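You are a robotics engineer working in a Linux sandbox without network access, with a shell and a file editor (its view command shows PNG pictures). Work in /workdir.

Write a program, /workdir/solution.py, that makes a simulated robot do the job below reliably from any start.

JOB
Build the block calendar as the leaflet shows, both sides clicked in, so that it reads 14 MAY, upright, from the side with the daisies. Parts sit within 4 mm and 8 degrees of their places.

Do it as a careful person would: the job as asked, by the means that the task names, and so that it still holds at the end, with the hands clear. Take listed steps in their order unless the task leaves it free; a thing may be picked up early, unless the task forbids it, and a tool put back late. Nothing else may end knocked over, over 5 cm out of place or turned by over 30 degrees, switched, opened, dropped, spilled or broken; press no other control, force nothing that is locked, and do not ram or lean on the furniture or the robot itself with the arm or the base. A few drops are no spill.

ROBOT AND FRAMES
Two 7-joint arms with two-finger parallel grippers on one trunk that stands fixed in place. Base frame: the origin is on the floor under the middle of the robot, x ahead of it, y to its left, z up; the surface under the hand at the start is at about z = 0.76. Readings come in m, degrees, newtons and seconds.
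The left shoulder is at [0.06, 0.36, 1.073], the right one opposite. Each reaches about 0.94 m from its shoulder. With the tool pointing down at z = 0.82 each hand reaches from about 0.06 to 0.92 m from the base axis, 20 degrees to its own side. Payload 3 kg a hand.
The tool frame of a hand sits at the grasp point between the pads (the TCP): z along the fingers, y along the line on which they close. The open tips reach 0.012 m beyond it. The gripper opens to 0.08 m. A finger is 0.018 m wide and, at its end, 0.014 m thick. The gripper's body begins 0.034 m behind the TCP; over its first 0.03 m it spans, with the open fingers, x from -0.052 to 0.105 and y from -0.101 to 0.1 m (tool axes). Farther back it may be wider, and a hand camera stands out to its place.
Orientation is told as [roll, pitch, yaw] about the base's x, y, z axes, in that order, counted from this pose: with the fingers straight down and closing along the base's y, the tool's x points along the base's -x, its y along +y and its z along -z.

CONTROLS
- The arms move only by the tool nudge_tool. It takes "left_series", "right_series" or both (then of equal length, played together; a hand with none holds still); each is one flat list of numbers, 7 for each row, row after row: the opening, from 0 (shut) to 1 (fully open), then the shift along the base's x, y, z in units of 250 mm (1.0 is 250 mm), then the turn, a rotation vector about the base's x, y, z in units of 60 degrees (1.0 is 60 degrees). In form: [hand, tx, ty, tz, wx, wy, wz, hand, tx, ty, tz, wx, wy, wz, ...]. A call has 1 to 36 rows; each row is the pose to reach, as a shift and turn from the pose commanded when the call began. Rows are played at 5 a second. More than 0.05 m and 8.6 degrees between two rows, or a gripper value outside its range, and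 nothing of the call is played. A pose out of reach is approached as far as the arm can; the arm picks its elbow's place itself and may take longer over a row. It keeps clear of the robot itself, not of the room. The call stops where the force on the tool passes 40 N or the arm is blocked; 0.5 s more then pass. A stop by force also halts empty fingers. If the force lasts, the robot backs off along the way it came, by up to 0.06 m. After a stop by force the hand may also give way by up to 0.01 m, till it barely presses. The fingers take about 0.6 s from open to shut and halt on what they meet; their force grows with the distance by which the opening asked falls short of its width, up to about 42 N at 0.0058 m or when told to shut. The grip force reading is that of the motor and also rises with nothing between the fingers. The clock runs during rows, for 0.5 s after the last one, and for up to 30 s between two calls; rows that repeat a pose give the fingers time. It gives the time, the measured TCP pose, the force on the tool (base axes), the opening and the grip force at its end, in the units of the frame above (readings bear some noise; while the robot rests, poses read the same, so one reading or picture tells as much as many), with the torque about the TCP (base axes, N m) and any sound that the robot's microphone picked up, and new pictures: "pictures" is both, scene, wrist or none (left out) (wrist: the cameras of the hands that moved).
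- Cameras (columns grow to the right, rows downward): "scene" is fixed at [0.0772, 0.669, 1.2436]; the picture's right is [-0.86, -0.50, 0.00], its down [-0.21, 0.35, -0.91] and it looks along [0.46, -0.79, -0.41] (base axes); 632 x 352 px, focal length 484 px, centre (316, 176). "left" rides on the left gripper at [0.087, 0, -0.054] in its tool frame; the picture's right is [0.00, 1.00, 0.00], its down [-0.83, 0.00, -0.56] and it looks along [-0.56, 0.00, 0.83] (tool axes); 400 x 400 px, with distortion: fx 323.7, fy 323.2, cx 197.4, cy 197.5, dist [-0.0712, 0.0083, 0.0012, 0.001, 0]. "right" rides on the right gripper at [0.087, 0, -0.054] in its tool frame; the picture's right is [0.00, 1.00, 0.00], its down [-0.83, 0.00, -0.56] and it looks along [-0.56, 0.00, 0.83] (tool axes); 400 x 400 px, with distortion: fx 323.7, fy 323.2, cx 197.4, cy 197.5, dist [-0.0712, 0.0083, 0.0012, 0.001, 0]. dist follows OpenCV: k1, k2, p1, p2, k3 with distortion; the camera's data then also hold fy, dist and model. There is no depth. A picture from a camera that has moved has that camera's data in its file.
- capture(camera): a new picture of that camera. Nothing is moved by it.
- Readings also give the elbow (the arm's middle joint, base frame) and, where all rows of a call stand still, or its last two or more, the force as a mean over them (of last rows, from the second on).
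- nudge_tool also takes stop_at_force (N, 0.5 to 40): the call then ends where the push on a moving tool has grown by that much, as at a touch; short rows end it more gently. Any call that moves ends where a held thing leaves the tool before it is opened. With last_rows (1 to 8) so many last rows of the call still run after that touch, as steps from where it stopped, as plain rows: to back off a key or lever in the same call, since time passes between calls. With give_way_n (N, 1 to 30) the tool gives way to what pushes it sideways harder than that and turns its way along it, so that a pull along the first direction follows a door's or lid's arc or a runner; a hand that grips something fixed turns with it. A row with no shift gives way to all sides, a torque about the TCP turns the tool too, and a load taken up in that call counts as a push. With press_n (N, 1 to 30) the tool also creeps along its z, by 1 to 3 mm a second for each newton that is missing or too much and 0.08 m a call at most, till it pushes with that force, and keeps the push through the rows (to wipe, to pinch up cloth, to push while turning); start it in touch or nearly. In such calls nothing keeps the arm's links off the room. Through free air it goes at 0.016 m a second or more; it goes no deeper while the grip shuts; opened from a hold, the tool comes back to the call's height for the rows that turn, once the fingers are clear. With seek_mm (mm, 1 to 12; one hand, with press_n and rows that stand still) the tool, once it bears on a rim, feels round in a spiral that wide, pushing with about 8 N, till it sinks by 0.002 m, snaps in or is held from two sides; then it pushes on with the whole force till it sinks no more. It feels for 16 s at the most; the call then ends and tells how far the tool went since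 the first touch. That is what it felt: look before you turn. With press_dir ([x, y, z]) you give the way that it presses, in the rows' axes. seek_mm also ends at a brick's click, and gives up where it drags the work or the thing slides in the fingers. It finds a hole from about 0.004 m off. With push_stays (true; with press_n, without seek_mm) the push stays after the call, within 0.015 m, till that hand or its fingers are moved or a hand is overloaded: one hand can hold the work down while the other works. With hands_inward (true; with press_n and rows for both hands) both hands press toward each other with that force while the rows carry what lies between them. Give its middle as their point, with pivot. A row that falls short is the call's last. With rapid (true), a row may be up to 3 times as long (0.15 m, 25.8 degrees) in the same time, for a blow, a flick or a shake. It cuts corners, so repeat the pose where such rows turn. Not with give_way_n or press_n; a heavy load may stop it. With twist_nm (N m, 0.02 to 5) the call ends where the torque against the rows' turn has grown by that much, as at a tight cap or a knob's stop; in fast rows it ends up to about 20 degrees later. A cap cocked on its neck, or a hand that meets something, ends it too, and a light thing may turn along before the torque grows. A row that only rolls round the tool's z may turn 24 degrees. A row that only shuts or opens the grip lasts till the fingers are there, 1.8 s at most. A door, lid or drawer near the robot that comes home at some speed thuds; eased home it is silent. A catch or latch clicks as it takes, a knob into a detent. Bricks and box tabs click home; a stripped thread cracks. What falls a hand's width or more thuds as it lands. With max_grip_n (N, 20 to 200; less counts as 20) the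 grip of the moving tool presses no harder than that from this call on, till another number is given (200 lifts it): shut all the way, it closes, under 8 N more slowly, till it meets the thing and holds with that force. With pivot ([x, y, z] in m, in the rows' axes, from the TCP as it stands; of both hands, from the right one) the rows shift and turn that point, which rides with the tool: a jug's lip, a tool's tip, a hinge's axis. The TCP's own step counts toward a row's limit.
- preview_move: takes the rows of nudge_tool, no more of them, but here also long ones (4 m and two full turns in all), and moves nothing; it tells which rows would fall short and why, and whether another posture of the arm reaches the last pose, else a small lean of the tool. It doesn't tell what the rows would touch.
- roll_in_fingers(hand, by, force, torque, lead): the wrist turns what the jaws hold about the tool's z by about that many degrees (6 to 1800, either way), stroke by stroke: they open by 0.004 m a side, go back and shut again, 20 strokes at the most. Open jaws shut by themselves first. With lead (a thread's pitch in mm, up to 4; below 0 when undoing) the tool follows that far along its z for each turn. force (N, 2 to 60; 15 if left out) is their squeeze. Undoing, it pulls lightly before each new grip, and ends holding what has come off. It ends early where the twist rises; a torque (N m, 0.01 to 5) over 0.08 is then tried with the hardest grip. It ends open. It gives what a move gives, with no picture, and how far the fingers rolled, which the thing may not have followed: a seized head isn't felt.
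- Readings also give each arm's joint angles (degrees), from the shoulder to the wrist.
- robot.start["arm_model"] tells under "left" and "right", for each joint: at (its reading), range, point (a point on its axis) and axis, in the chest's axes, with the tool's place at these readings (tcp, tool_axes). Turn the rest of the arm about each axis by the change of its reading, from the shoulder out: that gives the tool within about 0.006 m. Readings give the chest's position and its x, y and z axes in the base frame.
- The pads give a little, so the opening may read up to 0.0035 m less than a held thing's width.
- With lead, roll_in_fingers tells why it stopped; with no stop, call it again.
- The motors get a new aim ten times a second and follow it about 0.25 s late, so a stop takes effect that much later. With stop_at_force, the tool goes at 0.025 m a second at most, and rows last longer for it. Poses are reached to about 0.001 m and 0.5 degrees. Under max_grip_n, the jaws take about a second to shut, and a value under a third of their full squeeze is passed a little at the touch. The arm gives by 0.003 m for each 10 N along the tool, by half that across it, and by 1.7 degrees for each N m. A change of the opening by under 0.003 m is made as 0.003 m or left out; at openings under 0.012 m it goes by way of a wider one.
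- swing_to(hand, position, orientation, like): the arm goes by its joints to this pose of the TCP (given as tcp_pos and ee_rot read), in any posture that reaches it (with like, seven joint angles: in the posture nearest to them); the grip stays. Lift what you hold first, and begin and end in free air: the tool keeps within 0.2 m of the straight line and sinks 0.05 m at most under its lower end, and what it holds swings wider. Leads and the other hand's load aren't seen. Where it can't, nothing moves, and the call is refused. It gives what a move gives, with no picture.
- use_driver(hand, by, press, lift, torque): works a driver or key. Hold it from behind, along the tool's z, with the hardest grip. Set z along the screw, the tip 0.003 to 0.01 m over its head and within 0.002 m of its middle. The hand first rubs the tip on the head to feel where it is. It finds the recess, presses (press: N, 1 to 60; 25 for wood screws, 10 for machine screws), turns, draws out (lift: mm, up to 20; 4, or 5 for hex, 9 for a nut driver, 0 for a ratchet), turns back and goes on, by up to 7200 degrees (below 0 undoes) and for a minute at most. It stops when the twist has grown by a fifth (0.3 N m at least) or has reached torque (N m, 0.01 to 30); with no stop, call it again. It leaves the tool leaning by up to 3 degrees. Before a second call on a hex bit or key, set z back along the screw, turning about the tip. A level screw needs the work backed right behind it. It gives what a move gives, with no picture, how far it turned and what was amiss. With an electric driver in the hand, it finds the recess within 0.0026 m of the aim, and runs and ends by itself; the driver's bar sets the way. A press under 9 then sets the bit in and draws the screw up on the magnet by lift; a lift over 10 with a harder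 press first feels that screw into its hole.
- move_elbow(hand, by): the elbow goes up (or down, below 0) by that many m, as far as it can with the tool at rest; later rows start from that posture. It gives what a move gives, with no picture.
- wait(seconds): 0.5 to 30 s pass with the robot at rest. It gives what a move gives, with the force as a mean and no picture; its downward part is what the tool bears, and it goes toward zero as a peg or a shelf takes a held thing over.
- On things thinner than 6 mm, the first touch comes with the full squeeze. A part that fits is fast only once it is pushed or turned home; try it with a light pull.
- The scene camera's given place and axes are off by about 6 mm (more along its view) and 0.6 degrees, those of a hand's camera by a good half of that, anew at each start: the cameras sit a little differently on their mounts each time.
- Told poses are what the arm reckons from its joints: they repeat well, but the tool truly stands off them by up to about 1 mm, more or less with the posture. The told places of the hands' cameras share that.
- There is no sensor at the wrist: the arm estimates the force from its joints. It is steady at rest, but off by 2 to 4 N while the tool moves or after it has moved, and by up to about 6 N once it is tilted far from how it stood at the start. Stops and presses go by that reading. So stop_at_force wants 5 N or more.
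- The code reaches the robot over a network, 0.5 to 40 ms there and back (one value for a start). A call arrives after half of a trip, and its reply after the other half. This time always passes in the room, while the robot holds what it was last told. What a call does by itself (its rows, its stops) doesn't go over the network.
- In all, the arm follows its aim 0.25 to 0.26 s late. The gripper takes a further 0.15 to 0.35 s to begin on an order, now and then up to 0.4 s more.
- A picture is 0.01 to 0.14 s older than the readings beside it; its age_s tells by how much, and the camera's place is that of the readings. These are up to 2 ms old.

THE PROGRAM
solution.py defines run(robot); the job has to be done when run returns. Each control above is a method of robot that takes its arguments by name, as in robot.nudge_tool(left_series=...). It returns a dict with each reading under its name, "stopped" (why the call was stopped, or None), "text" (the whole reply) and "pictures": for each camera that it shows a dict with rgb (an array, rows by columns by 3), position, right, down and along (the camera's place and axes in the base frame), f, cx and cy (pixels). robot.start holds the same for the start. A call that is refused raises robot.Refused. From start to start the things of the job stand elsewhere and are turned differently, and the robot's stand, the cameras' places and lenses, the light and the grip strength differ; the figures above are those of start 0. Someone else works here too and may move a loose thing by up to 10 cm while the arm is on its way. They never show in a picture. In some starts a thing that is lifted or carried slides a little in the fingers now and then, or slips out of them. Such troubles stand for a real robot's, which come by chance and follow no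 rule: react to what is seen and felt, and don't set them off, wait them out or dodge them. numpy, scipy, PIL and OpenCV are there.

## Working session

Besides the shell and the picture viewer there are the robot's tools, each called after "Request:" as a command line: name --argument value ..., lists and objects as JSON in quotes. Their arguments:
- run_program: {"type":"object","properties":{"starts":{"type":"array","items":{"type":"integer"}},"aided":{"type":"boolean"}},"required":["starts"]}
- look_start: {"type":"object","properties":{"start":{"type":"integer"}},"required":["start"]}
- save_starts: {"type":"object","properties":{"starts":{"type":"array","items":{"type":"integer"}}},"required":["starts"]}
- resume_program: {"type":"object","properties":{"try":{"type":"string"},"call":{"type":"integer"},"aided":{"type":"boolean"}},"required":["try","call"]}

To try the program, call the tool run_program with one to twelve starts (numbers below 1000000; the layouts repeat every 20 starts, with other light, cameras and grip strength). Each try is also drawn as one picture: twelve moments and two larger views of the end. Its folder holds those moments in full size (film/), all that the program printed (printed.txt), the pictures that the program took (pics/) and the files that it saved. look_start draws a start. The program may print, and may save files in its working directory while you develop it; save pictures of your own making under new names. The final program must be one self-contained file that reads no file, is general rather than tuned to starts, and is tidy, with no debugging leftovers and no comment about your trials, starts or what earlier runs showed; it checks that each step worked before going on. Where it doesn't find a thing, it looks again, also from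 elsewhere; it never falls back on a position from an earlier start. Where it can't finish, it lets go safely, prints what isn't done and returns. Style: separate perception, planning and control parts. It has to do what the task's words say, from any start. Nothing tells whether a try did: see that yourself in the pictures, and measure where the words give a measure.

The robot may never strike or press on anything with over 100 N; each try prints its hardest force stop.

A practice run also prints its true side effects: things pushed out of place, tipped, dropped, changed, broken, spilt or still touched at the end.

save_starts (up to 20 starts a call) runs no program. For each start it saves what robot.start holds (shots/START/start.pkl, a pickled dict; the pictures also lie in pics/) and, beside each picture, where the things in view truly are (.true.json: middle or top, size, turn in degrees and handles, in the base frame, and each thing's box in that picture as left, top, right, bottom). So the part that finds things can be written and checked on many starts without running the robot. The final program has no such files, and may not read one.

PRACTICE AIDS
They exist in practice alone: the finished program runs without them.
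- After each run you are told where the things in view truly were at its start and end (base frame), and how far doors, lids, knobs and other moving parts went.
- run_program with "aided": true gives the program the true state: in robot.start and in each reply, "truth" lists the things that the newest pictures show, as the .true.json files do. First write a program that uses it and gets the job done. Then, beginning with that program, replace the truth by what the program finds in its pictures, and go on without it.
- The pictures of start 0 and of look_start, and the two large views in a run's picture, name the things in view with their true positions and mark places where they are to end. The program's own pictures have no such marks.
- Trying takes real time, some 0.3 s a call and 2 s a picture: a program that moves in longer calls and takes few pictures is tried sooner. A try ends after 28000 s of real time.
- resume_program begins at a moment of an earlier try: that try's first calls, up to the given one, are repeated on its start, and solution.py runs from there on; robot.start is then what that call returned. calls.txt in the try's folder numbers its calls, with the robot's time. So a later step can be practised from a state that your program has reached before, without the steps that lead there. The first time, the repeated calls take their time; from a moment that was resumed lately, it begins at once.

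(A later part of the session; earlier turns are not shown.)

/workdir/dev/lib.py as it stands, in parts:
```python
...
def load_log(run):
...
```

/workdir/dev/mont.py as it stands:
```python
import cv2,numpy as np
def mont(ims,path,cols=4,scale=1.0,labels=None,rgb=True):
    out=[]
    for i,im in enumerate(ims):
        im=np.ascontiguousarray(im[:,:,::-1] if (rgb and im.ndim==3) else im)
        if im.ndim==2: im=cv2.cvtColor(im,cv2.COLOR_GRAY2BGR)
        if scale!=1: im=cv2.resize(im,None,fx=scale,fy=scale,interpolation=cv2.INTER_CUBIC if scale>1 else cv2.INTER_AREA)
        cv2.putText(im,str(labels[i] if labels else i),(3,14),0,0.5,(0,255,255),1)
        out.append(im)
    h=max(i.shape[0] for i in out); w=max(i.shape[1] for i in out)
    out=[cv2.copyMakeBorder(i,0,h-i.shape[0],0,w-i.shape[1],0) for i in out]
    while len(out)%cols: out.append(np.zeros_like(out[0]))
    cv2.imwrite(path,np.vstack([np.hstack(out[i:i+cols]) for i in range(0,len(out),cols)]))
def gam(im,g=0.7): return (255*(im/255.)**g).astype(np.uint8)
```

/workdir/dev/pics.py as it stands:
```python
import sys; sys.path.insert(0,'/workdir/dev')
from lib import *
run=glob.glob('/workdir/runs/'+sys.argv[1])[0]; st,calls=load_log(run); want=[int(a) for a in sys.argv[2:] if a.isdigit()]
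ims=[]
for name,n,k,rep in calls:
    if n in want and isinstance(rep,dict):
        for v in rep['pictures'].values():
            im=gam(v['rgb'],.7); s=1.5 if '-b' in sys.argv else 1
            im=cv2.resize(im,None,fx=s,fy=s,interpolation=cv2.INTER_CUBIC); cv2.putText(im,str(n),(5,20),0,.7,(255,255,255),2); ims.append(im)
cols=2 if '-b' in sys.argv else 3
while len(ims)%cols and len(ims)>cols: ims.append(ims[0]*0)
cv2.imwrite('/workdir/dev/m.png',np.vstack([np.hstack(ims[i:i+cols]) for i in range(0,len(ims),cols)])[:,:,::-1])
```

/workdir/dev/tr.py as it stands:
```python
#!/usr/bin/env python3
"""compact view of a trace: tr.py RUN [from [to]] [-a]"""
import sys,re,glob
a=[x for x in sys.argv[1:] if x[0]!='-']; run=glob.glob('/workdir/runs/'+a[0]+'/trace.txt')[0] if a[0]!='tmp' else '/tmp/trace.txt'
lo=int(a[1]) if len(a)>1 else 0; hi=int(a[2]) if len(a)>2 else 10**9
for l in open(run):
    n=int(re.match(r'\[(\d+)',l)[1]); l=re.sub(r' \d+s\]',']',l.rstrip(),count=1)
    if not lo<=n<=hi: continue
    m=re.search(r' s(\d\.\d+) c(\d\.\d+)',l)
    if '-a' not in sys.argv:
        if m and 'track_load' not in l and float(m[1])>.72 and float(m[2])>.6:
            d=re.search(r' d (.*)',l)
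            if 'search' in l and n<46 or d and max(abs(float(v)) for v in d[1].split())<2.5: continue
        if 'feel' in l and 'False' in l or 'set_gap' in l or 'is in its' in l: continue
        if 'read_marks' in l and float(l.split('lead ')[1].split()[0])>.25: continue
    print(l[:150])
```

```bash
cd /workdir; ls runs | tail -5; ls runs/041_start62; sed -n 90,116p runs/041_start62/calls.txt | cut -c1-200; cat dev/lib.py | head -80
```

```text
041_start71
041_start73
041_start74
041_start76
041_start78
calls.txt
film
film.png
log.pkl
pics
printed.txt
scenes.pkl
solution.py
trace.txt
90 186.2 s nudge_tool
91 187.1 s nudge_tool
92 189.2 s nudge_tool
93 197.0 s nudge_tool
94 200.1 s nudge_tool
95 200.1 s capture
96 203.6 s nudge_tool
97 204.5 s nudge_tool
98 205.4 s nudge_tool
99 208.3 s nudge_tool
100 209.4 s nudge_tool
101 210.4 s nudge_tool
102 212.1 s nudge_tool
103 212.2 s capture
104 218.1 s nudge_tool
105 222.4 s nudge_tool
106 222.5 s capture
107 224.1 s nudge_tool
108 225.0 s nudge_tool
109 228.9 s nudge_tool
110 230.2 s nudge_tool
111 231.2 s nudge_tool
112 234.4 s nudge_tool
113 238.3 s nudge_tool
114 240.4 s nudge_tool
115 241.8 s nudge_tool
116 241.8 s capture
import sys,glob,pickle,json,time,os
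sys.path.insert(0,'/workdir/dev')
for _f in sorted(glob.glob('/workdir/src/*.py')): exec(compile(open(_f).read(),_f,'exec'))
from mont import *
np.set_printoptions(precision=3,suppress=True,linewidth=160)
exec(open('/workdir/dev/logrobot.py').read())
def load_log(run):
    f=open(run+'/log.pkl','rb'); start=pickle.load(f); calls=[]
    try:
        while True: calls.append(pickle.load(f))
    except (EOFError,pickle.UnpicklingError): pass
    files={k:sorted(glob.glob('%s/pics/*_%s.png'%(run,k)),key=lambda f:int(os.path.basename(f).split('_')[0])) for k in('left','right','scene')}
    def fill(rep,n):
        for k,v in rep['pictures'].items(): v['file']=files[k].pop(0); v['rgb']=cv2.imread(v['file'])[:,:,::-1].copy()
    fill(start,0)
    for name,n,k,rep in calls:
        if isinstance(rep,dict): fill(rep,n)
    return start,calls
def all_truth(n):
    d={}
    for f in glob.glob('/workdir/shots/%d/pics/*.true.json'%n):
        for t in json.load(open(f))['things']: d[(t['name'],tuple(t['centre']))]=t
    return list(d.values())
class Stub: pass
def load_collect(run):
    start,calls=load_log(run); r=Stub(); r.start=start; H={h:Hand(r,h) for h in('left','right')}
    pics=[('start',h,H[h].picture(start['pictures'][h])) for h in H]; truth={}
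    for name,n,k,rep in [('',0,0,start)]+calls:
        if name=='capture': last=rep
        if name=='note': pics.append((k['tag'],k['hand'],H[k['hand']].picture(last['pictures'][k['hand']])))
        elif 'truth' in rep:
            for t in rep['truth']: truth[t['name'],round(t['centre'][1],2) if 'side' in t['name'] else 0]=t
    return H,pics,true_scene(list(truth.values())),truth
def fmt(tw): return ' '.join('%5.1f'%v for v in np.r_[tw[:3]*1000,np.degrees(tw[3:])])
def draw(pic,items,scale=2,g=.7):
    im=cv2.resize(gam(pic.rgb,g),None,fx=scale,fy=scale,interpolation=cv2.INTER_CUBIC)
    for shape,frame,*rest in items:
        E=apply(frame,shape.edges); t=np.linspace(0,1,25)[:,None]
        P=(E[:,:1]+t*(E[:,1:]-E[:,:1])).reshape(-1,3)
        P=P[pic.shows(P,Boxes.union([shape.solids.moved(frame)]+rest))]
        for u in pic.project(P): cv2.circle(im,tuple(int(v) for v in (u+.5)*scale),0,(255,0,0),-1)
    return im
COLLECT=['runs/011_start0','runs/011_start12']+sorted(glob.glob('runs/012_start*'))

class EndOfLog(BaseException): pass
class Replay:
    """feeds a logged try back to the program; stops at call `until` or where the program does something else"""
    class Refused(Exception): pass
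    def __init__(s,run,until=10**9,tol=.02):
        s.start,calls=load_log(run); s.calls=[c for c in calls if c[0]!='note']; s.n=0; s.t=0; s.until=until; s.truth=s.start.get('truth'); s.tol=tol
    def __getattr__(s,name):
        def call(**k):
            if s.n>=min(len(s.calls),s.until): raise EndOfLog('end at %d'%s.n)
            nm,n,kk,rep=s.calls[s.n]
            same=nm==name and set(kk)==set(k) and all(len(k[a])==len(kk[a]) and np.abs(np.array(k[a])-kk[a]).max()<s.tol for a in k if 'series' in a)
            if s.tol>9: same=nm==name
            if not same: raise EndOfLog('diverged at %d: %s'%(n,name))
            s.n+=1
            if isinstance(rep,str): raise s.Refused(rep)
            s.t=rep.get('t',s.t); s.truth=rep.get('truth',s.truth); return rep
        return call
def replay(run_,until=10**9,trace=False,tol=.02):
    global BUILDER,ROBOT
    ROBOT=Replay(run_,until,tol)
    try:
        if trace: exec(open('/workdir/dev/trace.py').read(),globals()); run(ROBOT)
        else: BUILDER=Builder(ROBOT); BUILDER.build()
    except EndOfLog as e: print(str(e))
    return BUILDER

BYNAME={p.name:p for p in STEPS+[PLINTH]}
def moment(run,n):
    """scene before the observation at call n, hands, and a function that gives the picture of any call"""
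    run=glob.glob('/workdir/runs/'+run)[0]; st,calls=load_log(run); f=open(run+'/scenes.pkl','rb'); best=None
    try:
        while True:
            s=pickle.load(f)
            if s[0]>n: break
            if best is None or s[0]>best[0]: best=s
    except EOFError: pass
```

```bash
cd /workdir; cat > /tmp/a.py <<'E'
exec(open('/workdir/dev/lib.py').read())
st,calls=load_log('runs/041_start62')
for name,n,k,rep in calls:
    if isinstance(rep,dict) and 30<=n<=120:
        tr=[(t['name'],t['centre']) for t in rep.get('truth',[]) if 'side' in t['name']]
        if name=='nudge_tool' and ('stop_at_force' in k or rep.get('heard')):
            h='left' if 'left_series' in k else 'right'
            print(n,h,k.get('stop_at_force'),rep.get('heard'),rep[h+'_tcp_pos'],(rep['stopped'] or '')[:110])
        if name=='capture': print(n,tr)
E
python3 /tmp/a.py; python3 dev/tr.py 041_start62 25 72 -a | cut -c1-200; tail -30 runs/041_start62/printed.txt | cut -c1-300
```

```text
31 [('calendar side', [0.715, 0.183, 0.809]), ('calendar side', [0.715, 0.137, 0.809])]
33 [('calendar side', [0.715, 0.183, 0.809]), ('calendar side', [0.715, 0.137, 0.809])]
35 [('calendar side', [0.715, 0.183, 0.809]), ('calendar side', [0.715, 0.137, 0.809])]
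37 [('calendar side', [0.715, 0.183, 0.809]), ('calendar side', [0.715, 0.137, 0.809])]
39 [('calendar side', [0.715, 0.183, 0.809]), ('calendar side', [0.715, 0.137, 0.809])]
41 [('calendar side', [0.715, 0.183, 0.809]), ('calendar side', [0.715, 0.137, 0.809])]
43 [('calendar side', [0.715, 0.183, 0.809]), ('calendar side', [0.715, 0.137, 0.809])]
45 [('calendar side', [0.715, 0.183, 0.809]), ('calendar side', [0.715, 0.137, 0.809])]
49 [('calendar side', [0.715, 0.183, 0.809]), ('calendar side', [0.715, 0.137, 0.809])]
52 left 7.0 None [0.7143, 0.1386, 0.8332] 
57 [('calendar side', [0.715, 0.183, 0.809]), ('calendar side', [0.685, -0.083, 0.851])]
58 left 7.0 None [0.6838, -0.0822, 0.8429] stopped in row 12 (left hand): the force on the tool changed by as much as was asked; the commanded pose now l
59 left 12 None [0.6845, -0.0822, 0.836] stopped in row 13 (left hand): the force on the tool changed by as much as was asked; the commanded pose now l
60 left 27 snap [0.685, -0.083, 0.835] stopped in row 15 (left hand): the force on the tool changed by as much as was asked; the commanded pose now l
67 [('calendar side', [0.715, 0.183, 0.809]), ('calendar side', [0.685, -0.084, 0.811])]
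69 [('calendar side', [0.715, 0.183, 0.809]), ('calendar side', [0.685, -0.084, 0.811])]
71 [('calendar side', [0.715, 0.183, 0.809]), ('calendar side', [0.685, -0.084, 0.811])]
74 left 7.0 None [0.714, 0.1846, 0.8338] 
82 [('calendar side', [0.735, 0.089, 0.778]), ('calendar side', [0.685, -0.084, 0.811])]
84 [('calendar side', [0.735, 0.089, 0.778]), ('calendar side', [0.685, -0.084, 0.811])]
86 [('calendar side', [0.735, 0.089, 0.778]), ('calendar side', [0.685, -0.084, 0.811])]
89 left 7.0 None [0.7312, 0.0923, 0.7889] 
95 [('calendar side', [0.684, 0.003, 0.849]), ('calendar side', [0.685, -0.084, 0.811])]
96 left 7.0 None [0.6841, 0.0159, 0.8153] 
103 [('calendar side', [0.684, 0.003, 0.81]), ('calendar side', [0.685, -0.083, 0.811])]
106 [('calendar side', [0.684, 0.003, 0.81]), ('calendar side', [0.685, -0.083, 0.811])]
109 right 7.0 None [0.6852, 0.0041, 0.8356] 
112 right 27 None [0.6861, 0.0047, 0.8353] stopped in row 13 (right hand): the force on the tool changed by as much as was asked; the commanded pose now 
113 right 36 None [0.6883, 0.0065, 0.8351] stopped in row 17 (right hand): the force on the tool changed by as much as was asked; the commanded pose now 
116 [('calendar side', [0.682, 0.005, 0.85]), ('calendar side', [0.688, -0.08, 0.811])]
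117 right 7.0 None [0.6864, 0.0053, 0.8424] stopped in row 13 (right hand): the force on the tool changed by as much as was asked; the commanded pose now 
118 right 12 None [0.6868, 0.0058, 0.8351] stopped in row 13 (right hand): the force on the tool changed by as much as was asked; the commanded pose now 
119 right 27 None [0.6877, 0.0054, 0.8351] stopped in row 13 (right hand): the force on the tool changed by as much as was asked; the commanded pose now 
120 right 36 None [0.6896, 0.006, 0.8348] stopped in row 17 (right hand): the force on the tool changed by as much as was asked; the commanded pose now 
[29] search plinth s1.00 c0.85 v1.00 n55 dbt0.01 at [ 0.672 -0.042  0.779]
[43] calibrate True -0.3 2.6 3.3 -0.4 0.4 0.1
[43] track_calendar s0.90 c0.87 v1.89 n114 d -0.9 -0.4 0.6 -0.1 0.2 0.2
[43] search roof s0.89 c0.93 v1.00 n42 dbt0.10 at [ 0.581 -0.336  0.77 ]
[43] search blue cube s1.00 c0.98 v1.00 n15 dbt0.00 at [0.594 0.228 0.784]
[43] search pink cube s0.99 c0.95 v1.00 n33 dbt0.00 at [ 0.632 -0.149  0.785]
[43] search yellow bar s1.00 c0.99 v1.00 n36 dbt0.00 at [ 0.572 -0.196  0.772]
[43] search orange bar s1.00 c0.97 v1.00 n16 dbt0.00 at [ 0.571 -0.04   0.772]
[43] search green bar s0.84 c0.99 v1.00 n23 dbt0.01 at [ 0.753 -0.285  0.771]
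[45] track right side s0.93 c0.94 v1.00 n18 d 1.4 -0.3 0.0 -0.0 -0.0 -0.4
[45] sits right side False off -220.4 31.0 -2.4 0.1 0.0 -0.2
[45] TRANSFER right side left w8 [ 0.  0. 26.] [0.715 0.138 0.833] yaw -0 tilt 0 -> [ 0.684 -0.082  0.836] yaw 0 tilt 0 True
[49] track right side s0.95 c0.90 v1.00 n21 d -0.5 0.8 0.0 0.0 0.0 0.6
[52] feel left False z 0.8332 err -0.1 -0.3 0.0 0.0 -0.1 -0.2 F [-0.4, 0.5, 0.4]
[54] set_gap left 8.0 39N q [ -8.  48.  32.  92. -31.  50.  36.]
[54] sits right side False off -221.2 30.5 -2.4 0.1 0.0 0.3
[57] track_load right side s0.94 c0.94 v0.87 n33 d(tool) -0.2 1.2 -0.1 0.0 -0.0 0.1
[57] track_calendar s1.00 c0.75 v1.20 n72 d -0.4 1.5 -0.3 0.0 0.0 0.3
[58] feel left True z 0.8429 err -0.2 -0.2 8.1 0.0 -0.1 0.3 F [-1.1, 0.5, 0.0]
[59] feel left True z 0.8360 err 0.7 0.0 28.1 0.1 -0.1 0.0 F [0.6, -0.4, 1.2]
[60] feel left True z 0.8350 err 0.5 -0.8 34.0 -0.2 -0.1 -0.0 F [-0.7, 1.3, 4.0] snap
[67] track_calendar s0.83 c0.82 v1.15 n69 d -0.3 -0.8 0.0 0.1 -0.0 0.0
[67] track right side s0.87 c0.93 v1.00 n27 d -1.2 0.3 -0.0 0.1 0.0 0.3
[67] sits right side True off -0.2 0.3 -0.0 0.0 -0.1 0.5
[67] >> The right side is in its place.
[69] track left side s0.95 c0.94 v1.00 n17 d 0.7 0.1 0.0 -0.2 -0.0 0.0
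[69] sits left side False off -180.1 32.0 -2.8 0.1 -0.4 -0.1
[69] TRANSFER left side left w8 [ 0.  0. 26.] [0.714 0.185 0.833] yaw 0 tilt 0 -> [0.683 0.004 0.836] yaw 0 tilt 0 True
[71] track left side s0.92 c0.91 v1.00 n21 d 0.3 0.6 0.1 0.2 0.1 0.1
[196] Not finished, as the right hand didn't get where it was going. Not in place: left side, green bar, orange bar, yellow bar, pink cube, blue cube, roof.
[198] Clearing the hands again: the right hand didn't get where it was going.
[200] Clearing the hands again: the right hand didn't get where it was going.
[202] Clearing the hands again: the right hand didn't get where it was going.
```

```bash
cd /workdir; cat src/15_parts.py
```

```text
def slotted_shape(blocks, slots, edges=None):
    """A shape whose first block has two slots, given as spans, side by side along x."""
    x0, x1, y0, y1, z0, z1 = blocks[0]
    left, right = slots
    solids = [(x0, x1, y0, left[2], z0, z1), (x0, x1, left[3], y1, z0, z1),
              (x0, left[0], y0, y1, z0, z1), (left[1], right[0], y0, y1, z0, z1),
              (right[1], x1, y0, y1, z0, z1)] + blocks[1:]
    return Shape(blocks, edges, solids)


def roof_shape():
    slab = (-58, 58, -25, 25, -5, 5)
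    slots = [(x - 4.6, x + 4.6, -12.6, 12.6, -5, 5) for x in (-SIDE_X, SIDE_X)]
    edges = [edge for block in [slab] + slots for edge in block_edges(block)]
    return slotted_shape([slab], slots, edges)


def plinth_shape():
    """The plinth with the rail at its back. Its lowest edges lie in shade."""
    rail = (-37.5, 37.5, 27.5, 33.8, 0, 12)
    slots = [(x - 4.4, x + 4.4, -4.35, 20.35, -10.5, 0) for x in (-SIDE_X, SIDE_X)]
    edges = block_edges((-58, 58, -38, 38, -15, 0)) + block_edges(rail)[4:]
    edges += [edge for slot in slots for edge in block_edges(slot)[4:8]]
    return slotted_shape([(-58, 58, -38, 38, -16, 0), rail], slots, edges)


def side_shape():
    """A side with its short tab below and its long, bevelled tab above."""
    half = [(12, -37.5), (12, -27.5), (21, -27.5), (21, 27.5), (12, 27.5), (12, 39.3), (10.8, 40.5)]
    outline = half + [(-y, z) for y, z in reversed(half)]
    return Shape([(-4.1, 4.1, -21, 21, -27.5, 27.5), (-4.1, 4.1, -12, 12, -37.5, 40.5)],
                 prism_edges(outline, 0, -4.1, 4.1))


class Part:
    """A thing with a shape and a colour.

    place: where it belongs, in millimetres from the middle of the plinth's top
    marks: what is printed on its faces as (glyph, outward normal, the glyph's up)
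    Seen from the daisies, a part in its place has x to the right, y to the back and z up.
    """

    def __init__(self, name, shape, colour, place=(0, 0, 0), marks=()):
        self.name, self.shape, self.colour, self.marks = name, shape, colour, marks
        self.place = pose(np.array(place) * MM)

    def variants(self, frame):
        """All poses that serve as well as this one."""
        return [frame] if self.marks else [frame @ same for same in self.shape.symmetries]

    def nearest_variant(self, frame, other):
        return least_turned(self.variants(frame), other)


def cube_marks(front, right, back, left, top):
    return [(front, -EY, EZ), (right, EX, EZ), (back, EY, EZ), (left, -EX, EZ), (top, EZ, EY)]


SIDE_X = 42.9
SIDE, SLAB, BASE = side_shape(), roof_shape(), plinth_shape()
BAR = Shape([(-38, 38, -6.25, 6.25, -6.25, 6.25)], rounding=0.4)
CUBE = Shape([(-19, 19, -19, 19, -19, 19)], rounding=0.9)

PLINTH = Part("plinth", BASE, "wood")
LEFT_SIDE = Part("left side", SIDE, "cream", (-SIDE_X, 8, 27.5))
RIGHT_SIDE = Part("right side", SIDE, "cream", (SIDE_X, 8, 27.5))
GREEN_BAR = Part("green bar", BAR, "green", (0, 20.9, 6.25))
ORANGE_BAR = Part("orange bar", BAR, "orange", (0, 8.3, 6.25))
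YELLOW_BAR = Part("yellow bar", BAR, "yellow", (0, -4.3, 6.25),
                  [("MAY", -EY, EZ), ("JUNE", EZ, EY), ("JULY", EY, EZ)])
PINK_CUBE = Part("pink cube", CUBE, "pink", (-19.4, 8, 31.5), cube_marks(*"16720"))
BLUE_CUBE = Part("blue cube", CUBE, "blue", (19.4, 8, 31.5), cube_marks(*"40123"))
ROOF = Part("roof", SLAB, "wood", (0, 8, 60))
# A bar fits between the sides with under a millimetre to spare. So it is laid askew, with one
# end just behind their front edges and up against one side; a push swings the other end in.
ENTRANCE, HALF_WAY_ACROSS = -13 * MM, 38.8 * MM
BAR_DOORSTEPS = [pose(np.array([0, -24, 6.25]) * MM, turn(EZ, angle)) for angle in (-15, 15)]
PUSH_LANE = Boxes.between([(-18, 18, -110, -38, -2, 60)])
LEVELS = np.array([0, 12.5, 55]) * MM
STEPS = [RIGHT_SIDE, LEFT_SIDE, GREEN_BAR, ORANGE_BAR, YELLOW_BAR, PINK_CUBE, BLUE_CUBE, ROOF]
ON_SHOW = STEPS[4:]

# The work board has its origin in the middle of its top, x to the right and y to the back.
# The rack that holds the sides is a part of it, and the leaflet leans behind its back edge.
TABLE_HEIGHT = 0.76
BOARD_SIZE = np.array([620, 260, 6]) * MM
BOARD = Shape([(-310, 310, -130, 130, -6, 0)])
RACK = slotted_shape([(-38, 38, -25, 25, -14, 0)],
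                     [(x - 4.4, x + 4.4, -12.35, 12.35, -10.5, 0) for x in (-23, 23)])
RACK_ON_BOARD = pose(np.array([-200, 70, 14]) * MM)
RACK_SEATS = [pose(np.array([x, 0, 27.5]) * MM) for x in (23, -23)]
LEAFLET = Boxes.between([(-211, 211, 0, 60, 0, 298)]).moved(
    pose(np.array([0, 134, -6]) * MM, turn(EX, -26.8)))
GIFT_BOX = Part("gift box", Shape([(-65.5, 65.5, -65.5, 65.5, -97, -26),
                                   (-69.5, 69.5, -69.5, 69.5, -26, 0)]), "purple")
BOW = Boxes.between([(-50, 50, -50, 50, 0, 28)])

# The hand in the tool's frame: palm, the block opposite the camera, camera, strut and wrist.
TOOL_DOWN = np.diag([-1.0, 1.0, -1.0])
FINGER_REACH = 12 * MM
FINGER_THICKNESS = 14 * MM
WIDEST_GAP = 80 * MM
HAND_BODY = Boxes.between([
    (-20, 20, -101, 101, -44, -34), (-22.5, 22.5, -102, 102, -55, -44),
    (-24.5, 24.5, -103, 103, -65, -55), (-27, 27, -103, 103, -76, -65),
    (-32, 32, -104, 104, -110, -76), (-52, -29, -16, 16, -80, -44.5),
    (78, 106, -15, 15, -64, -46), (76, 113, -15, 15, -85, -57), (30, 78, -6, 6, -102, -74),
    (-48, 48, -88, 88, -140, -106), (-55, 55, -55, 55, -290, -140)])


def finger_boxes(gap):
    """Both fingers at an opening; the tips' corners are rounded."""
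    inner = gap / 2 / MM
    finger = [(6, 0, 14, 8, 12), (9, 0, 14, -7, 10), (10.5, 4, 20, -18, -7),
              (11, 10, 26, -34, -18)]
    return Boxes.between([(-half, half, side * (inner + y0), side * (inner + y1), z0, z1)
                          for side in (-1, 1) for half, y0, y1, z0, z1 in finger])


def hand_boxes(gap):
    return Boxes.union([HAND_BODY, finger_boxes(gap)])


def over(shape, frame, points):
    """Tells for each point whether it is over the shape's first block."""
    return (np.abs(apply(inverse(frame), points)[..., :2]) < shape.half[:2]).all(-1)


class Scene:
    """What is known about the things on the table.

    read: the parts of which it is known which face is which
    leads: where a lost part seemed to be from afar, until a closer look bears that out
    """

    def __init__(self, board):
        self.board = board
        self.gift_box = None
        self.poses = {}
        self.built = []
        self.read = set()
        self.last_seen = {}
        self.leads = {}
        self.false_leads = collections.defaultdict(list)

    @property
    def floor(self):
        return self.board[2, 3]

    @property
    def rack(self):
        return self.board @ RACK_ON_BOARD

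    def on_board(self, points):
        return over(BOARD, self.board, points)

    def over_plinth(self, points):
        return over(BASE, self.poses[PLINTH], points)

    def floors(self, part):
        """The levels on which the part can lie: each one's height and a test for points over it."""
        def beside_board(points):
            x, y = apply(inverse(self.board), points)[..., :2].T
            return (np.abs(x) < 0.41) & (y > -0.13) & (y < 0.17) & ~self.on_board(points)

        def over_rack(points):
            return over(RACK, self.rack, points)

        def over_bare_board(points):
            return self.on_board(points) & ~over_rack(points) & ~self.over_plinth(points)

        if part is PLINTH:
            return [(self.floor, self.on_board)]
        levels = self.poses[PLINTH][2, 3] + LEVELS[:2 + bool(self.built)]
        return ([(self.floor - BOARD_SIZE[2], beside_board), (self.floor, over_bare_board),
                 (self.rack[2, 3], over_rack)] + [(level, self.over_plinth) for level in levels]
                + [self.top_of(other) for other in STEPS
                   if other is not part and other in self.poses and other not in self.built])

    def top_of(self, part):
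        """The height of the part's top and a test for points over it."""
        frame = self.poses[part]
        height = apply(frame, part.shape.corners)[:, 2].max()
        blocks = part.shape.blocks.moved(frame)
        return height, lambda points: blocks.distances(
            np.atleast_2d(points) * (1, 1, 0) + height * EZ).min(1) < 3 * MM

    def sockets(self, part):
        """The poses in which a side sits in a free slot, or the roof on the sides' tabs."""
        if part.shape is not SIDE:
            return [self.place(ROOF)] if part is ROOF and LEFT_SIDE in self.built else []
        slots = [*self.rack @ np.array(RACK_SEATS), self.place(LEFT_SIDE), self.place(RIGHT_SIDE)]
        twin = self.poses.get(LEFT_SIDE if part is RIGHT_SIDE else RIGHT_SIDE)
        return [slot for slot in slots if twin is None or distance_and_angle(slot, twin)[0] > 0.02]

    def settled(self, part, frame):
        """The nearest pose in which the part rests level on what may be under it."""
        rotation, floors = levelled(frame[:3, :3]), self.floors(part)
        heights = [height for height, covers in floors if covers(frame[:3, 3])] or floors[0][:1]
        centres = [height + part.shape.depth(rotation) for height in heights]
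        if part.shape is SIDE and rotation[2, 2] > 0.5:
            centres = [slot[2, 3] for slot in self.sockets(part)
                       if np.linalg.norm((slot - frame)[:2, 3]) < 8 * MM] or centres
        return pose((*frame[:2, 3], min(centres, key=lambda z: abs(z - frame[2, 3]))), rotation)

    def is_settled(self, part, frame):
        distance, angle = distance_and_angle(frame, self.settled(part, frame))
        return distance < 1.5 * MM and angle < 2

    def between_sides(self, part, frame):
        """The pose, moved across by the little that keeps the part out of the two sides."""
        if part.shape in (BAR, CUBE) and LEFT_SIDE in self.built:
            x, y, z = apply(inverse(self.poses[PLINTH]) @ frame, part.shape.corners).T
            excess = max(x.max() - HALF_WAY_ACROSS, 0) + min(x.min() + HALF_WAY_ACROSS, 0)
            if abs(excess) < 4 * MM and ENTRANCE < y.mean() < 30 * MM and z.max() < LEVELS[2]:
                return shifted(frame, -excess * self.poses[PLINTH][:3, 0])
        return frame

    def misplacement(self, part):
        """How far the part is off its place: a twist in the calendar's axes."""
        local = inverse(self.poses[PLINTH]) @ self.poses[part]
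        return twist_between(part.nearest_variant(part.place, local), local)

    def place(self, part):
        return self.poses[PLINTH] @ part.place

    def set_downs(self, part):
        """The poses in which the part may be let go; a bar is pushed in from there."""
        return [variant for spot in (BAR_DOORSTEPS if part.shape is BAR else [part.place])
                for variant in part.variants(self.poses[PLINTH] @ spot)]

    def note(self, part, frame):
        """Notes the part's pose. Which face is which stays known unless it has moved far."""
        if part in self.poses:
            frame = least_turned(frame @ part.shape.symmetries, self.poses[part])
            distance, angle = distance_and_angle(self.poses[part], frame)
            if distance > 15 * MM or angle > 20:
                self.read.discard(part)
        self.poses[part] = frame

    def drop(self, part, frame):
        """Notes that the part has fallen from there; it is first looked for right below."""
        self.poses[part] = self.settled(part, frame)
        self.read.discard(part)

    def forget(self, part):
        """Notes that the part isn't where it was thought to be."""
        if part in self.leads:
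            self.false_leads[part].append(self.leads.pop(part))
        elif part in self.poses:
            self.last_seen[part] = self.poses[part]
        self.poses.pop(part, None)
        self.read.discard(part)

    def untried(self, part, points):
        """Tells for each point whether it is away from the leads that came to nothing."""
        tried = np.reshape(self.false_leads[part], (-1, 1, 3))
        return (np.linalg.norm((points - tried)[..., :2], axis=2) > 0.025).all(0)

    def move_board(self, frame):
        """Notes the board's pose; the sides in its rack go along."""
        for part in (LEFT_SIDE, RIGHT_SIDE):
            self.poses[part] = frame @ inverse(self.board) @ self.poses[part]
        self.board = frame

    def move_plinth(self, frame):
        """Notes the plinth's pose; what is built on it goes along."""
        for part in self.built:
            self.poses[part] = frame @ inverse(self.poses[PLINTH]) @ self.poses[part]
        self.poses[PLINTH] = frame

    def things(self, without=(), field="blocks"):
        """The rack and the loose things."""
        return Boxes.union([getattr(RACK, field).moved(self.rack)]
                           + [getattr(part.shape, field).moved(frame)
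                              for part, frame in self.poses.items() if part not in without])

    def surroundings(self):
        """The table, the board, the leaflet and room for whatever stands behind the board."""
        zones = [(-900, 900, -145, 900, -60, -6), (-900, -211, 160, 900, -6, 130),
                 (211, 900, 155 if self.gift_box is None else 280, 900, -6, 130)]
        fixed = Boxes.union([BOARD.blocks, LEAFLET, Boxes.between(zones)]).moved(self.board)
        if self.gift_box is None:
            return fixed
        return Boxes.union([fixed, Boxes.union([GIFT_BOX.shape.blocks, BOW]).moved(self.gift_box)])

    def obstacles(self, without=()):
        return Boxes.union([self.surroundings(), self.things(without)])

    def calendar_before(self, part):
        """The room that the calendar will take up when the part's turn comes."""
        return Boxes.union(other.shape.blocks.moved(self.place(other))
                           for other in STEPS[:STEPS.index(part)])
```

```bash
cd /workdir; cat > /tmp/a.py <<'E'
exec(open('/workdir/dev/lib.py').read())
st,calls=load_log('runs/041_start62')
for name,n,k,rep in calls:
    if name=='capture' and n in (49,57,67,71,82,86,95,103,116):
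        for t in rep['truth']:
            if 'side' in t['name']: print(n,{a:b for a,b in t.items() if a not in('box','name')})
E
python3 /tmp/a.py; python3 dev/pics.py 041_start62 71 86 95 103 106 116
```

```text
49 {'centre': [0.715, 0.183, 0.809], 'size': [0.008, 0.042, 0.078], 'yaw': -90.0, 'tilt': 0, 'foot_top_z': [0.77, 0.847]}
49 {'centre': [0.715, 0.137, 0.809], 'size': [0.008, 0.042, 0.078], 'yaw': -90.0, 'tilt': 0, 'foot_top_z': [0.77, 0.847]}
57 {'centre': [0.715, 0.183, 0.809], 'size': [0.008, 0.042, 0.078], 'yaw': -90.0, 'tilt': 0, 'foot_top_z': [0.77, 0.847]}
57 {'centre': [0.685, -0.083, 0.851], 'size': [0.008, 0.042, 0.078], 'yaw': -90.0, 'tilt': 0, 'foot_top_z': [0.813, 0.89]}
67 {'centre': [0.715, 0.183, 0.809], 'size': [0.008, 0.042, 0.078], 'yaw': -90.0, 'tilt': 0, 'foot_top_z': [0.77, 0.847]}
67 {'centre': [0.685, -0.084, 0.811], 'size': [0.008, 0.042, 0.078], 'yaw': -90.0, 'tilt': 0, 'foot_top_z': [0.772, 0.85]}
71 {'centre': [0.715, 0.183, 0.809], 'size': [0.008, 0.042, 0.078], 'yaw': -90.0, 'tilt': 0, 'foot_top_z': [0.77, 0.847]}
71 {'centre': [0.685, -0.084, 0.811], 'size': [0.008, 0.042, 0.078], 'yaw': -90.0, 'tilt': 0, 'foot_top_z': [0.772, 0.85]}
82 {'centre': [0.735, 0.089, 0.778], 'size': [0.008, 0.042, 0.078], 'yaw': 90.0, 'tilt': 99, 'foot_top_z': [0.765, 0.79]}
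82 {'centre': [0.685, -0.084, 0.811], 'size': [0.008, 0.042, 0.078], 'yaw': -90.0, 'tilt': 0, 'foot_top_z': [0.772, 0.85]}
86 {'centre': [0.735, 0.089, 0.778], 'size': [0.008, 0.042, 0.078], 'yaw': 90.0, 'tilt': 99, 'foot_top_z': [0.765, 0.79]}
86 {'centre': [0.685, -0.084, 0.811], 'size': [0.008, 0.042, 0.078], 'yaw': -90.0, 'tilt': 0, 'foot_top_z': [0.772, 0.85]}
95 {'centre': [0.684, 0.003, 0.849], 'size': [0.008, 0.042, 0.078], 'yaw': -89.0, 'tilt': 180, 'foot_top_z': [0.81, 0.888]}
95 {'centre': [0.685, -0.084, 0.811], 'size': [0.008, 0.042, 0.078], 'yaw': -90.0, 'tilt': 0, 'foot_top_z': [0.772, 0.85]}
103 {'centre': [0.684, 0.003, 0.81], 'size': [0.008, 0.042, 0.078], 'yaw': -90.0, 'tilt': 180, 'foot_top_z': [0.771, 0.849]}
103 {'centre': [0.685, -0.083, 0.811], 'size': [0.008, 0.042, 0.078], 'yaw': -89.0, 'tilt': 0, 'foot_top_z': [0.772, 0.85]}
116 {'centre': [0.682, 0.005, 0.85], 'size': [0.008, 0.042, 0.078], 'yaw': -89.0, 'tilt': 179, 'foot_top_z': [0.811, 0.89]}
116 {'centre': [0.688, -0.08, 0.811], 'size': [0.008, 0.042, 0.078], 'yaw': -89.0, 'tilt': 0, 'foot_top_z': [0.772, 0.85]}
```

View /workdir/dev/m.png

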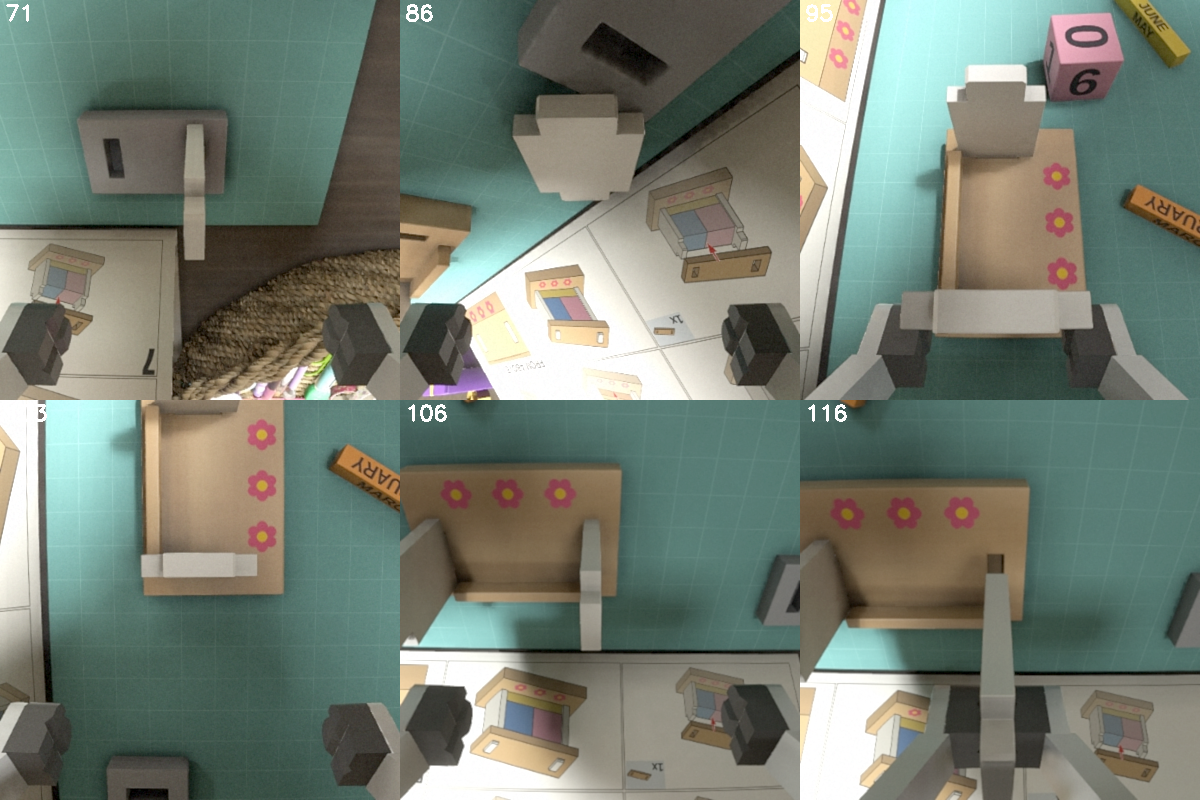

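```bash
cd /workdir; cat src/24_find.py; sed -n 150,223p src/10_geom.py
```

```text
FAINT, SEEN, PLAIN, CLEAR, SHARP = 0.25, 0.5, 0.68, 0.75, 0.85
READ = {BAR: 0.2, CUBE: 0.35}


def view_blockers(scene, without):
    blockers = [scene.things(without, "solids"), LEAFLET.moved(scene.board)]
    if scene.gift_box is not None:
        blockers.append(GIFT_BOX.shape.blocks.moved(scene.gift_box))
    return Boxes.union(blockers)


def best_of(sightings):
    return max(sightings, key=lambda sighting: sighting.rank, default=Sighting(None))


def refine(part, guess, pictures, scene, uncertainty, reach=14):
    """The part as the pictures show it near the guess."""
    blockers = view_blockers(scene, [part])
    sighting = fit_edges(part.shape, guess, pictures, uncertainty, blockers, reach)
    sighting.colour, sighting.in_view = colour_share(part, sighting.pose, pictures, blockers)
    return sighting


def track(part, guess, pictures, scene):
    """The part near the guess: at rest and level where that fits, else however it stands."""
    def at_rest(frame):
        return refine(part, scene.settled(part, frame), pictures, scene,
                      spread((3, 3, 0.4), (0.3, 0.3, 4)))

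    level = at_rest(guess)
    # A bar's long edges fit anywhere along it, and its letters can pass for an end.
    if part.shape is BAR and level.in_view > 0.9:
        slid = best_of(at_rest(level.pose @ pose(shift * MM * EX)) for shift in (-7, 7))
        if slid.rank > level.rank and slid.colour > level.colour + 0.03:
            level = slid
    level.pose = scene.between_sides(part, level.pose)
    if level.support > (PLAIN if scene.is_settled(part, guess) else SHARP):
        return level
    free = refine(part, guess, pictures, scene, spread(3, 6))
    distance, angle = distance_and_angle(level.pose, free.pose)
    doubt = 0.25 if distance < 3.5 * MM and angle < 5 else 0.12
    return level if level.merit > free.merit - doubt else free


def facing_right(plinth, pictures, scene):
    """The plinth's pose or the opposite one, whichever has the rail where the pictures show it."""
    return max((plinth, about_face(plinth)), key=lambda guess: sum(
        refine(PLINTH, guess, [picture], scene, spread(5, (1, 1, 2)), 24).support
        for picture in pictures))


def built_up(scene):
    """What is built on the plinth, as boxes in its frame."""
    return Boxes.union(part.shape.solids.moved(part.place) for part in scene.built)


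def track_calendar(guess, pictures, scene, doubt=(3, 2)):
    """The plinth near the guess, fitted together with the sides that are clicked in."""
    sides = [part for part in scene.built if part.shape is SIDE]
    whole = copy.copy(BASE)
    whole.edges = np.concatenate([apply(part.place, part.shape.edges) for part in [PLINTH] + sides])
    whole.solids = Boxes.union([BASE.solids, built_up(scene)])
    blockers, (shift, spin) = view_blockers(scene, [PLINTH] + scene.built), doubt
    sighting = fit_edges(whole, scene.settled(PLINTH, guess), pictures,
                         spread((shift, shift, 0.5), (0.2, 0.2, spin)), blockers, 6 * shift)
    blockers = Boxes.union([blockers, built_up(scene).moved(sighting.pose)])
    sighting.colour = colour_share(PLINTH, sighting.pose, pictures, blockers)[0]
    sighting.in_view = sighting.length / 60
    return sighting


def search_calendar(picture, scene):
    """The best sighting of the calendar, wherever it stands in the picture."""
    guesses = level_candidates(PLINTH, scene.floor, picture, scene.on_board,
                               scene.things([PLINTH] + scene.built), built_up(scene))
    return best_of(track_calendar(guess, [picture], scene, (5, 4))
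                   for guess in guesses + [scene.poses[PLINTH]])


def search_gift_box(pictures, scene):
    """The best sighting of the gift box on the table behind the board."""
    return best_of(refine(GIFT_BOX, guess, pictures, scene, spread((8, 8, 1), (0.2, 0.2, 4)), 24)
                   for picture in pictures for guess in level_candidates(
                       GIFT_BOX, scene.floor - BOARD_SIZE[2], picture,
                       lambda points: ~scene.on_board(points), scene.things()))


def track_load(part, guess, picture, scene):
    """The held part. Between the pads it is apt to slide down or to turn, and hardly else."""
    across = picture.tool[:3, 1]
    lever = guess[:3, 3] - apply(picture.tool, 5 * MM * EZ)
    sink, swing = np.append(-EZ * MM, (0, 0, 0)), np.radians([*np.cross(across, lever), *across])
    lopsided = min(0.1 + abs(np.cross(lever, EZ) @ across) / (20 * MM), 1.0)
    play = spread((1.3, 0.6, 0.2), (0.4, 0.1, 0.4), picture.tool[:3, :3])
    near = refine(part, guess, [picture], scene,
                  np.column_stack([play, 0.6 * sink, lopsided * swing]), 18)
    if near.support > SHARP and distance_and_angle(guess, near.pose)[0] < 3.5 * MM:
        return near
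    loose = np.column_stack([1.5 * play, 3 * sink, 5 * lopsided * swing])
    tries = [refine(part, twisted(guess, depth * sink + angle * swing), [picture], scene, loose, 28)
             for angle in (0, 12, -12) for depth in (0, 5, 10)]

    def credit(sighting):
        turned = distance_and_angle(guess, sighting.pose)[1] > 4 * lopsided + 1
        risen = sighting.pose[2, 3] > guess[2, 3] + 1.5 * MM
        return sighting.support + 0.08 * (int(sighting is near) - int(turned) - int(risen))

    return max(tries + [near], key=credit)


def sobered(picture, part, scene):
    """A copy in which the part's colour counts for less where it might be there without it.

    That is on the fingers, the rack, the leaflet, things of a like colour and off the board.
    """
    alike = [part.colour] + [other for colour, other, _ in LOOKALIKES if colour == part.colour]
    unlike = [other for other in scene.poses if other is part or other.colour not in alike]
    decoys = Boxes.union([view_blockers(scene, unlike), picture.fingers]).grown(2 * MM)
    columns, rows = np.meshgrid(*(np.arange(1.5, size, 4) for size in picture.size))
    ends = picture.on_plane(np.column_stack([columns.ravel(), rows.ravel()]), scene.floor + 3 * MM)
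    doubtful = decoys.hide(ends, picture.camera[:3, 3]) | ~scene.on_board(ends)
    limit = cv2.erode(np.float32(1 - 0.5 * doubtful.reshape(rows.shape)), np.ones((3, 3)))
    sober = copy.copy(picture)
    sober.edginess = picture.edginess
    sober.likeness = {part.colour: np.minimum(picture.likeness[part.colour],
                                              cv2.resize(limit, picture.size))}
    return sober


def suspicion(part, frame, picture, sober):
    """What speaks against a pose: its colour goes on past its outline, or would be there anyway."""
    covered, spilt, _ = rough_fits(part, frame[None], sober)
    return 0.25 * spilt[0] + 0.4 * (rough_fits(part, frame[None], picture)[0] - covered)[0]


def find_patch(part, pictures, scene):
    """A rough pose at the largest patch of the part's colour that nothing else explains."""
    best, largest = None, 150 * MM ** 2
    for picture in pictures:
        mask = np.uint8(sobered(picture, part, scene).likeness[part.colour] > 0.6)
        _, _, stats, middles = cv2.connectedComponentsWithStats(
            cv2.morphologyEx(mask, cv2.MORPH_OPEN, np.ones((5, 5), np.uint8)))
        spots = picture.on_plane(middles[1:], scene.floor + 15 * MM)
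        scales = picture.homogeneous(spots)[:, 2] / picture.lens[0, 0]
        for spot, area in zip(spots, stats[1:, cv2.CC_STAT_AREA] * scales ** 2):
            if area > largest and scene.untried(part, spot[None])[0]:
                best, largest = pose(spot, part.shape.stance), area
    return best


def search(part, pictures, scene, radius=np.inf):
    """The best sighting of the part resting within the radius of where it was last seen."""
    last = scene.poses.get(part, scene.last_seen.get(part))
    slack = max(picture.mount.slack for picture in pictures) / MM
    uncertainty = spread((2 + slack, 2 + slack, slack), (2, 2, 6))
    others = scene.things([part])
    sightings = [refine(part, socket, pictures, scene, uncertainty)
                 for socket in scene.sockets(part)]

    def strayed(points):
        return 0.0 if last is None else np.linalg.norm((points - last[:3, 3])[..., :2], axis=-1)

    def allowed(covers, points):
        return covers(points) & (strayed(points) < radius) & scene.untried(part, points)

    for picture in pictures:
        sober = sobered(picture, part, scene)
        same_hand = [other for other in pictures if other.mount is picture.mount]
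        for floor, covers in scene.floors(part):
            odd = floor > scene.floor and (last is None or not scene.over_plinth(last[:3, 3]))
            for guess in level_candidates(part, floor, sober, functools.partial(allowed, covers),
                                          others):
                sighting = refine(part, guess, same_hand, scene, uncertainty)
                sighting.doubt = (suspicion(part, sighting.pose, picture, sober) + 0.12 * odd
                                  + 0.5 * max(strayed(guess[:3, 3]) - 0.12, 0))
                sightings.append(sighting)
    return best_of(sighting for sighting in sightings if sighting.merit > FAINT)


def search_tumbled(part, guess, pictures, scene):
    """The part about where the guess is, however it leans, from pictures of different sides."""
    blockers = view_blockers(scene, [part])
    sober = [sobered(picture, part, scene) for picture in pictures]

    def judged(sighting):
        gaps = part.shape.solids.clearance(sighting.pose, blockers)[0]
        corners = apply(sighting.pose, part.shape.corners)
        propped = (gaps < 3 * MM or scene.is_settled(part, sighting.pose)
                   or 0 < scene.on_board(corners).mean() < 1)
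        sighting.doubt = 0.25 * (gaps < -3 * MM or not propped) + 0.8 * np.mean(
            [suspicion(part, sighting.pose, *pair) for pair in zip(pictures, sober)])
        return sighting

    guesses = tumbled_candidates(part, guess[:3, 3], scene.floor - BOARD_SIZE[2], sober,
                                 Boxes.union([blockers, BOARD.blocks.moved(scene.board)]))
    if part.shape is SIDE:
        guesses += [frame @ pose(3 * MM * EZ, turn(EX, 180)) for frame in guesses]
    best = best_of(judged(refine(part, frame, pictures, scene, spread(3, 6)))
                   for frame in guesses + [guess] + scene.sockets(part))
    best, plain = (judged(track(part, frame, pictures, scene)) for frame in (best.pose, guess))
    return plain if plain.rank > best.rank - 0.08 else best
        radii = np.linalg.norm(self.halves, axis=1)[:, None]
        at, own, other = np.nonzero(apart - radii < self.FAR / 2)
        back = (frames[at, :3, :3] @ self.axes[own]).transpose(0, 2, 1)
        relative = back @ others.axes[other]
        offset = back @ (others.centres[other] - centres[at, own])[..., None]
        theirs = relative.transpose(0, 2, 1)
        crossed = np.cross(np.eye(3)[None, :, None], theirs[:, None]).reshape(-1, 9, 3)
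        lines = np.concatenate([np.broadcast_to(np.eye(3), theirs.shape), theirs, crossed], 1)
        lengths = np.linalg.norm(lines, axis=2)
        split = (np.abs(lines @ offset) - np.abs(lines) @ self.halves[own][..., None]
                 - np.abs(lines @ relative) @ others.halves[other][..., None])[..., 0]
        split = np.where(lengths > 0.02, split / np.maximum(lengths, 0.02), -1.0)
        np.minimum.at(gaps, at, split.max(1))
        return gaps


class Shape:
    """A rigid shape, given in millimetres.

    blocks: boxes that make up its outside; the first one is where it is gripped
    edges: what a camera can see of it (the blocks' edges if left out)
    solids: boxes that make it up with its slots left open
    rounding: the radius of a plain block's edges
    """

    def __init__(self, blocks, edges=None, solids=None, rounding=0.0):
        if edges is None:
            edges = [edge for block in blocks for edge in block_edges(block)]
        self.blocks = Boxes.between(blocks)
        self.solids = Boxes.between(solids or blocks)
        self.edges, self.rounding = np.array(edges, float) * MM, rounding * MM
        self.half = self.blocks.halves[0]
        self.corners = self._lattice((-1, 1), self.blocks.halves)
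        self.skin = self._lattice((-1, -0.5, 0, 0.5, 1), np.minimum(self.blocks.halves - 2 * MM,
                                                                    0.89 * self.blocks.halves))
        self.radius = np.linalg.norm(self.corners, axis=1).max()
        self.symmetries = [pose(rotation=rotation) for rotation in right_angle_turns()
                           if self._maps_onto_itself(rotation)]

    def _lattice(self, steps, halves):
        signs = np.array([sign for sign in itertools.product(steps, repeat=3)
                          if np.abs(sign).max() == 1])
        return (self.blocks.centres[:, None] + signs * halves[:, None]).reshape(-1, 3)

    def _maps_onto_itself(self, rotation):
        gaps = np.linalg.norm((self.corners @ rotation.T)[:, None] - self.corners, axis=2)
        return gaps.min(1).max() < 0.1 * MM

    def edge_insets(self, eye):
        """For each edge, from where it would be if it were sharp to where the eye sees it."""
        middles, ways = self.edges.mean(1), self.edges[:, 1] - self.edges[:, 0]
        outward = np.sign(middles) * (ways == 0)
        rim = np.cross(ways, eye - middles)
        rim *= (np.sign((rim * outward).sum(1)) / np.linalg.norm(rim, axis=1))[:, None]
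        outline = (rim * outward >= 0).all(1)[:, None]
        return self.rounding * (np.where(outline, rim, outward / np.sqrt(2)) - outward)

    def depth(self, rotation):
        """How far the shape reaches below its origin when it is turned so."""
        return -(self.corners @ rotation[2]).min()

    @property
    def stance(self):
        """A rotation in which the shape lies flat."""
        return turn(EY, 90) if self.half[0] < self.half[2] else np.eye(3)

    @property
    def period(self):
        """After how many degrees about the vertical the lying shape looks the same."""
        ups = [self.stance @ same[:3, :3] @ self.stance[2] for same in self.symmetries]
        return 360 // sum(up[2] > 0.5 for up in ups)

    def resting(self, rotation, x, y, floor):
        return pose((x, y, floor + self.depth(rotation)), rotation)
```

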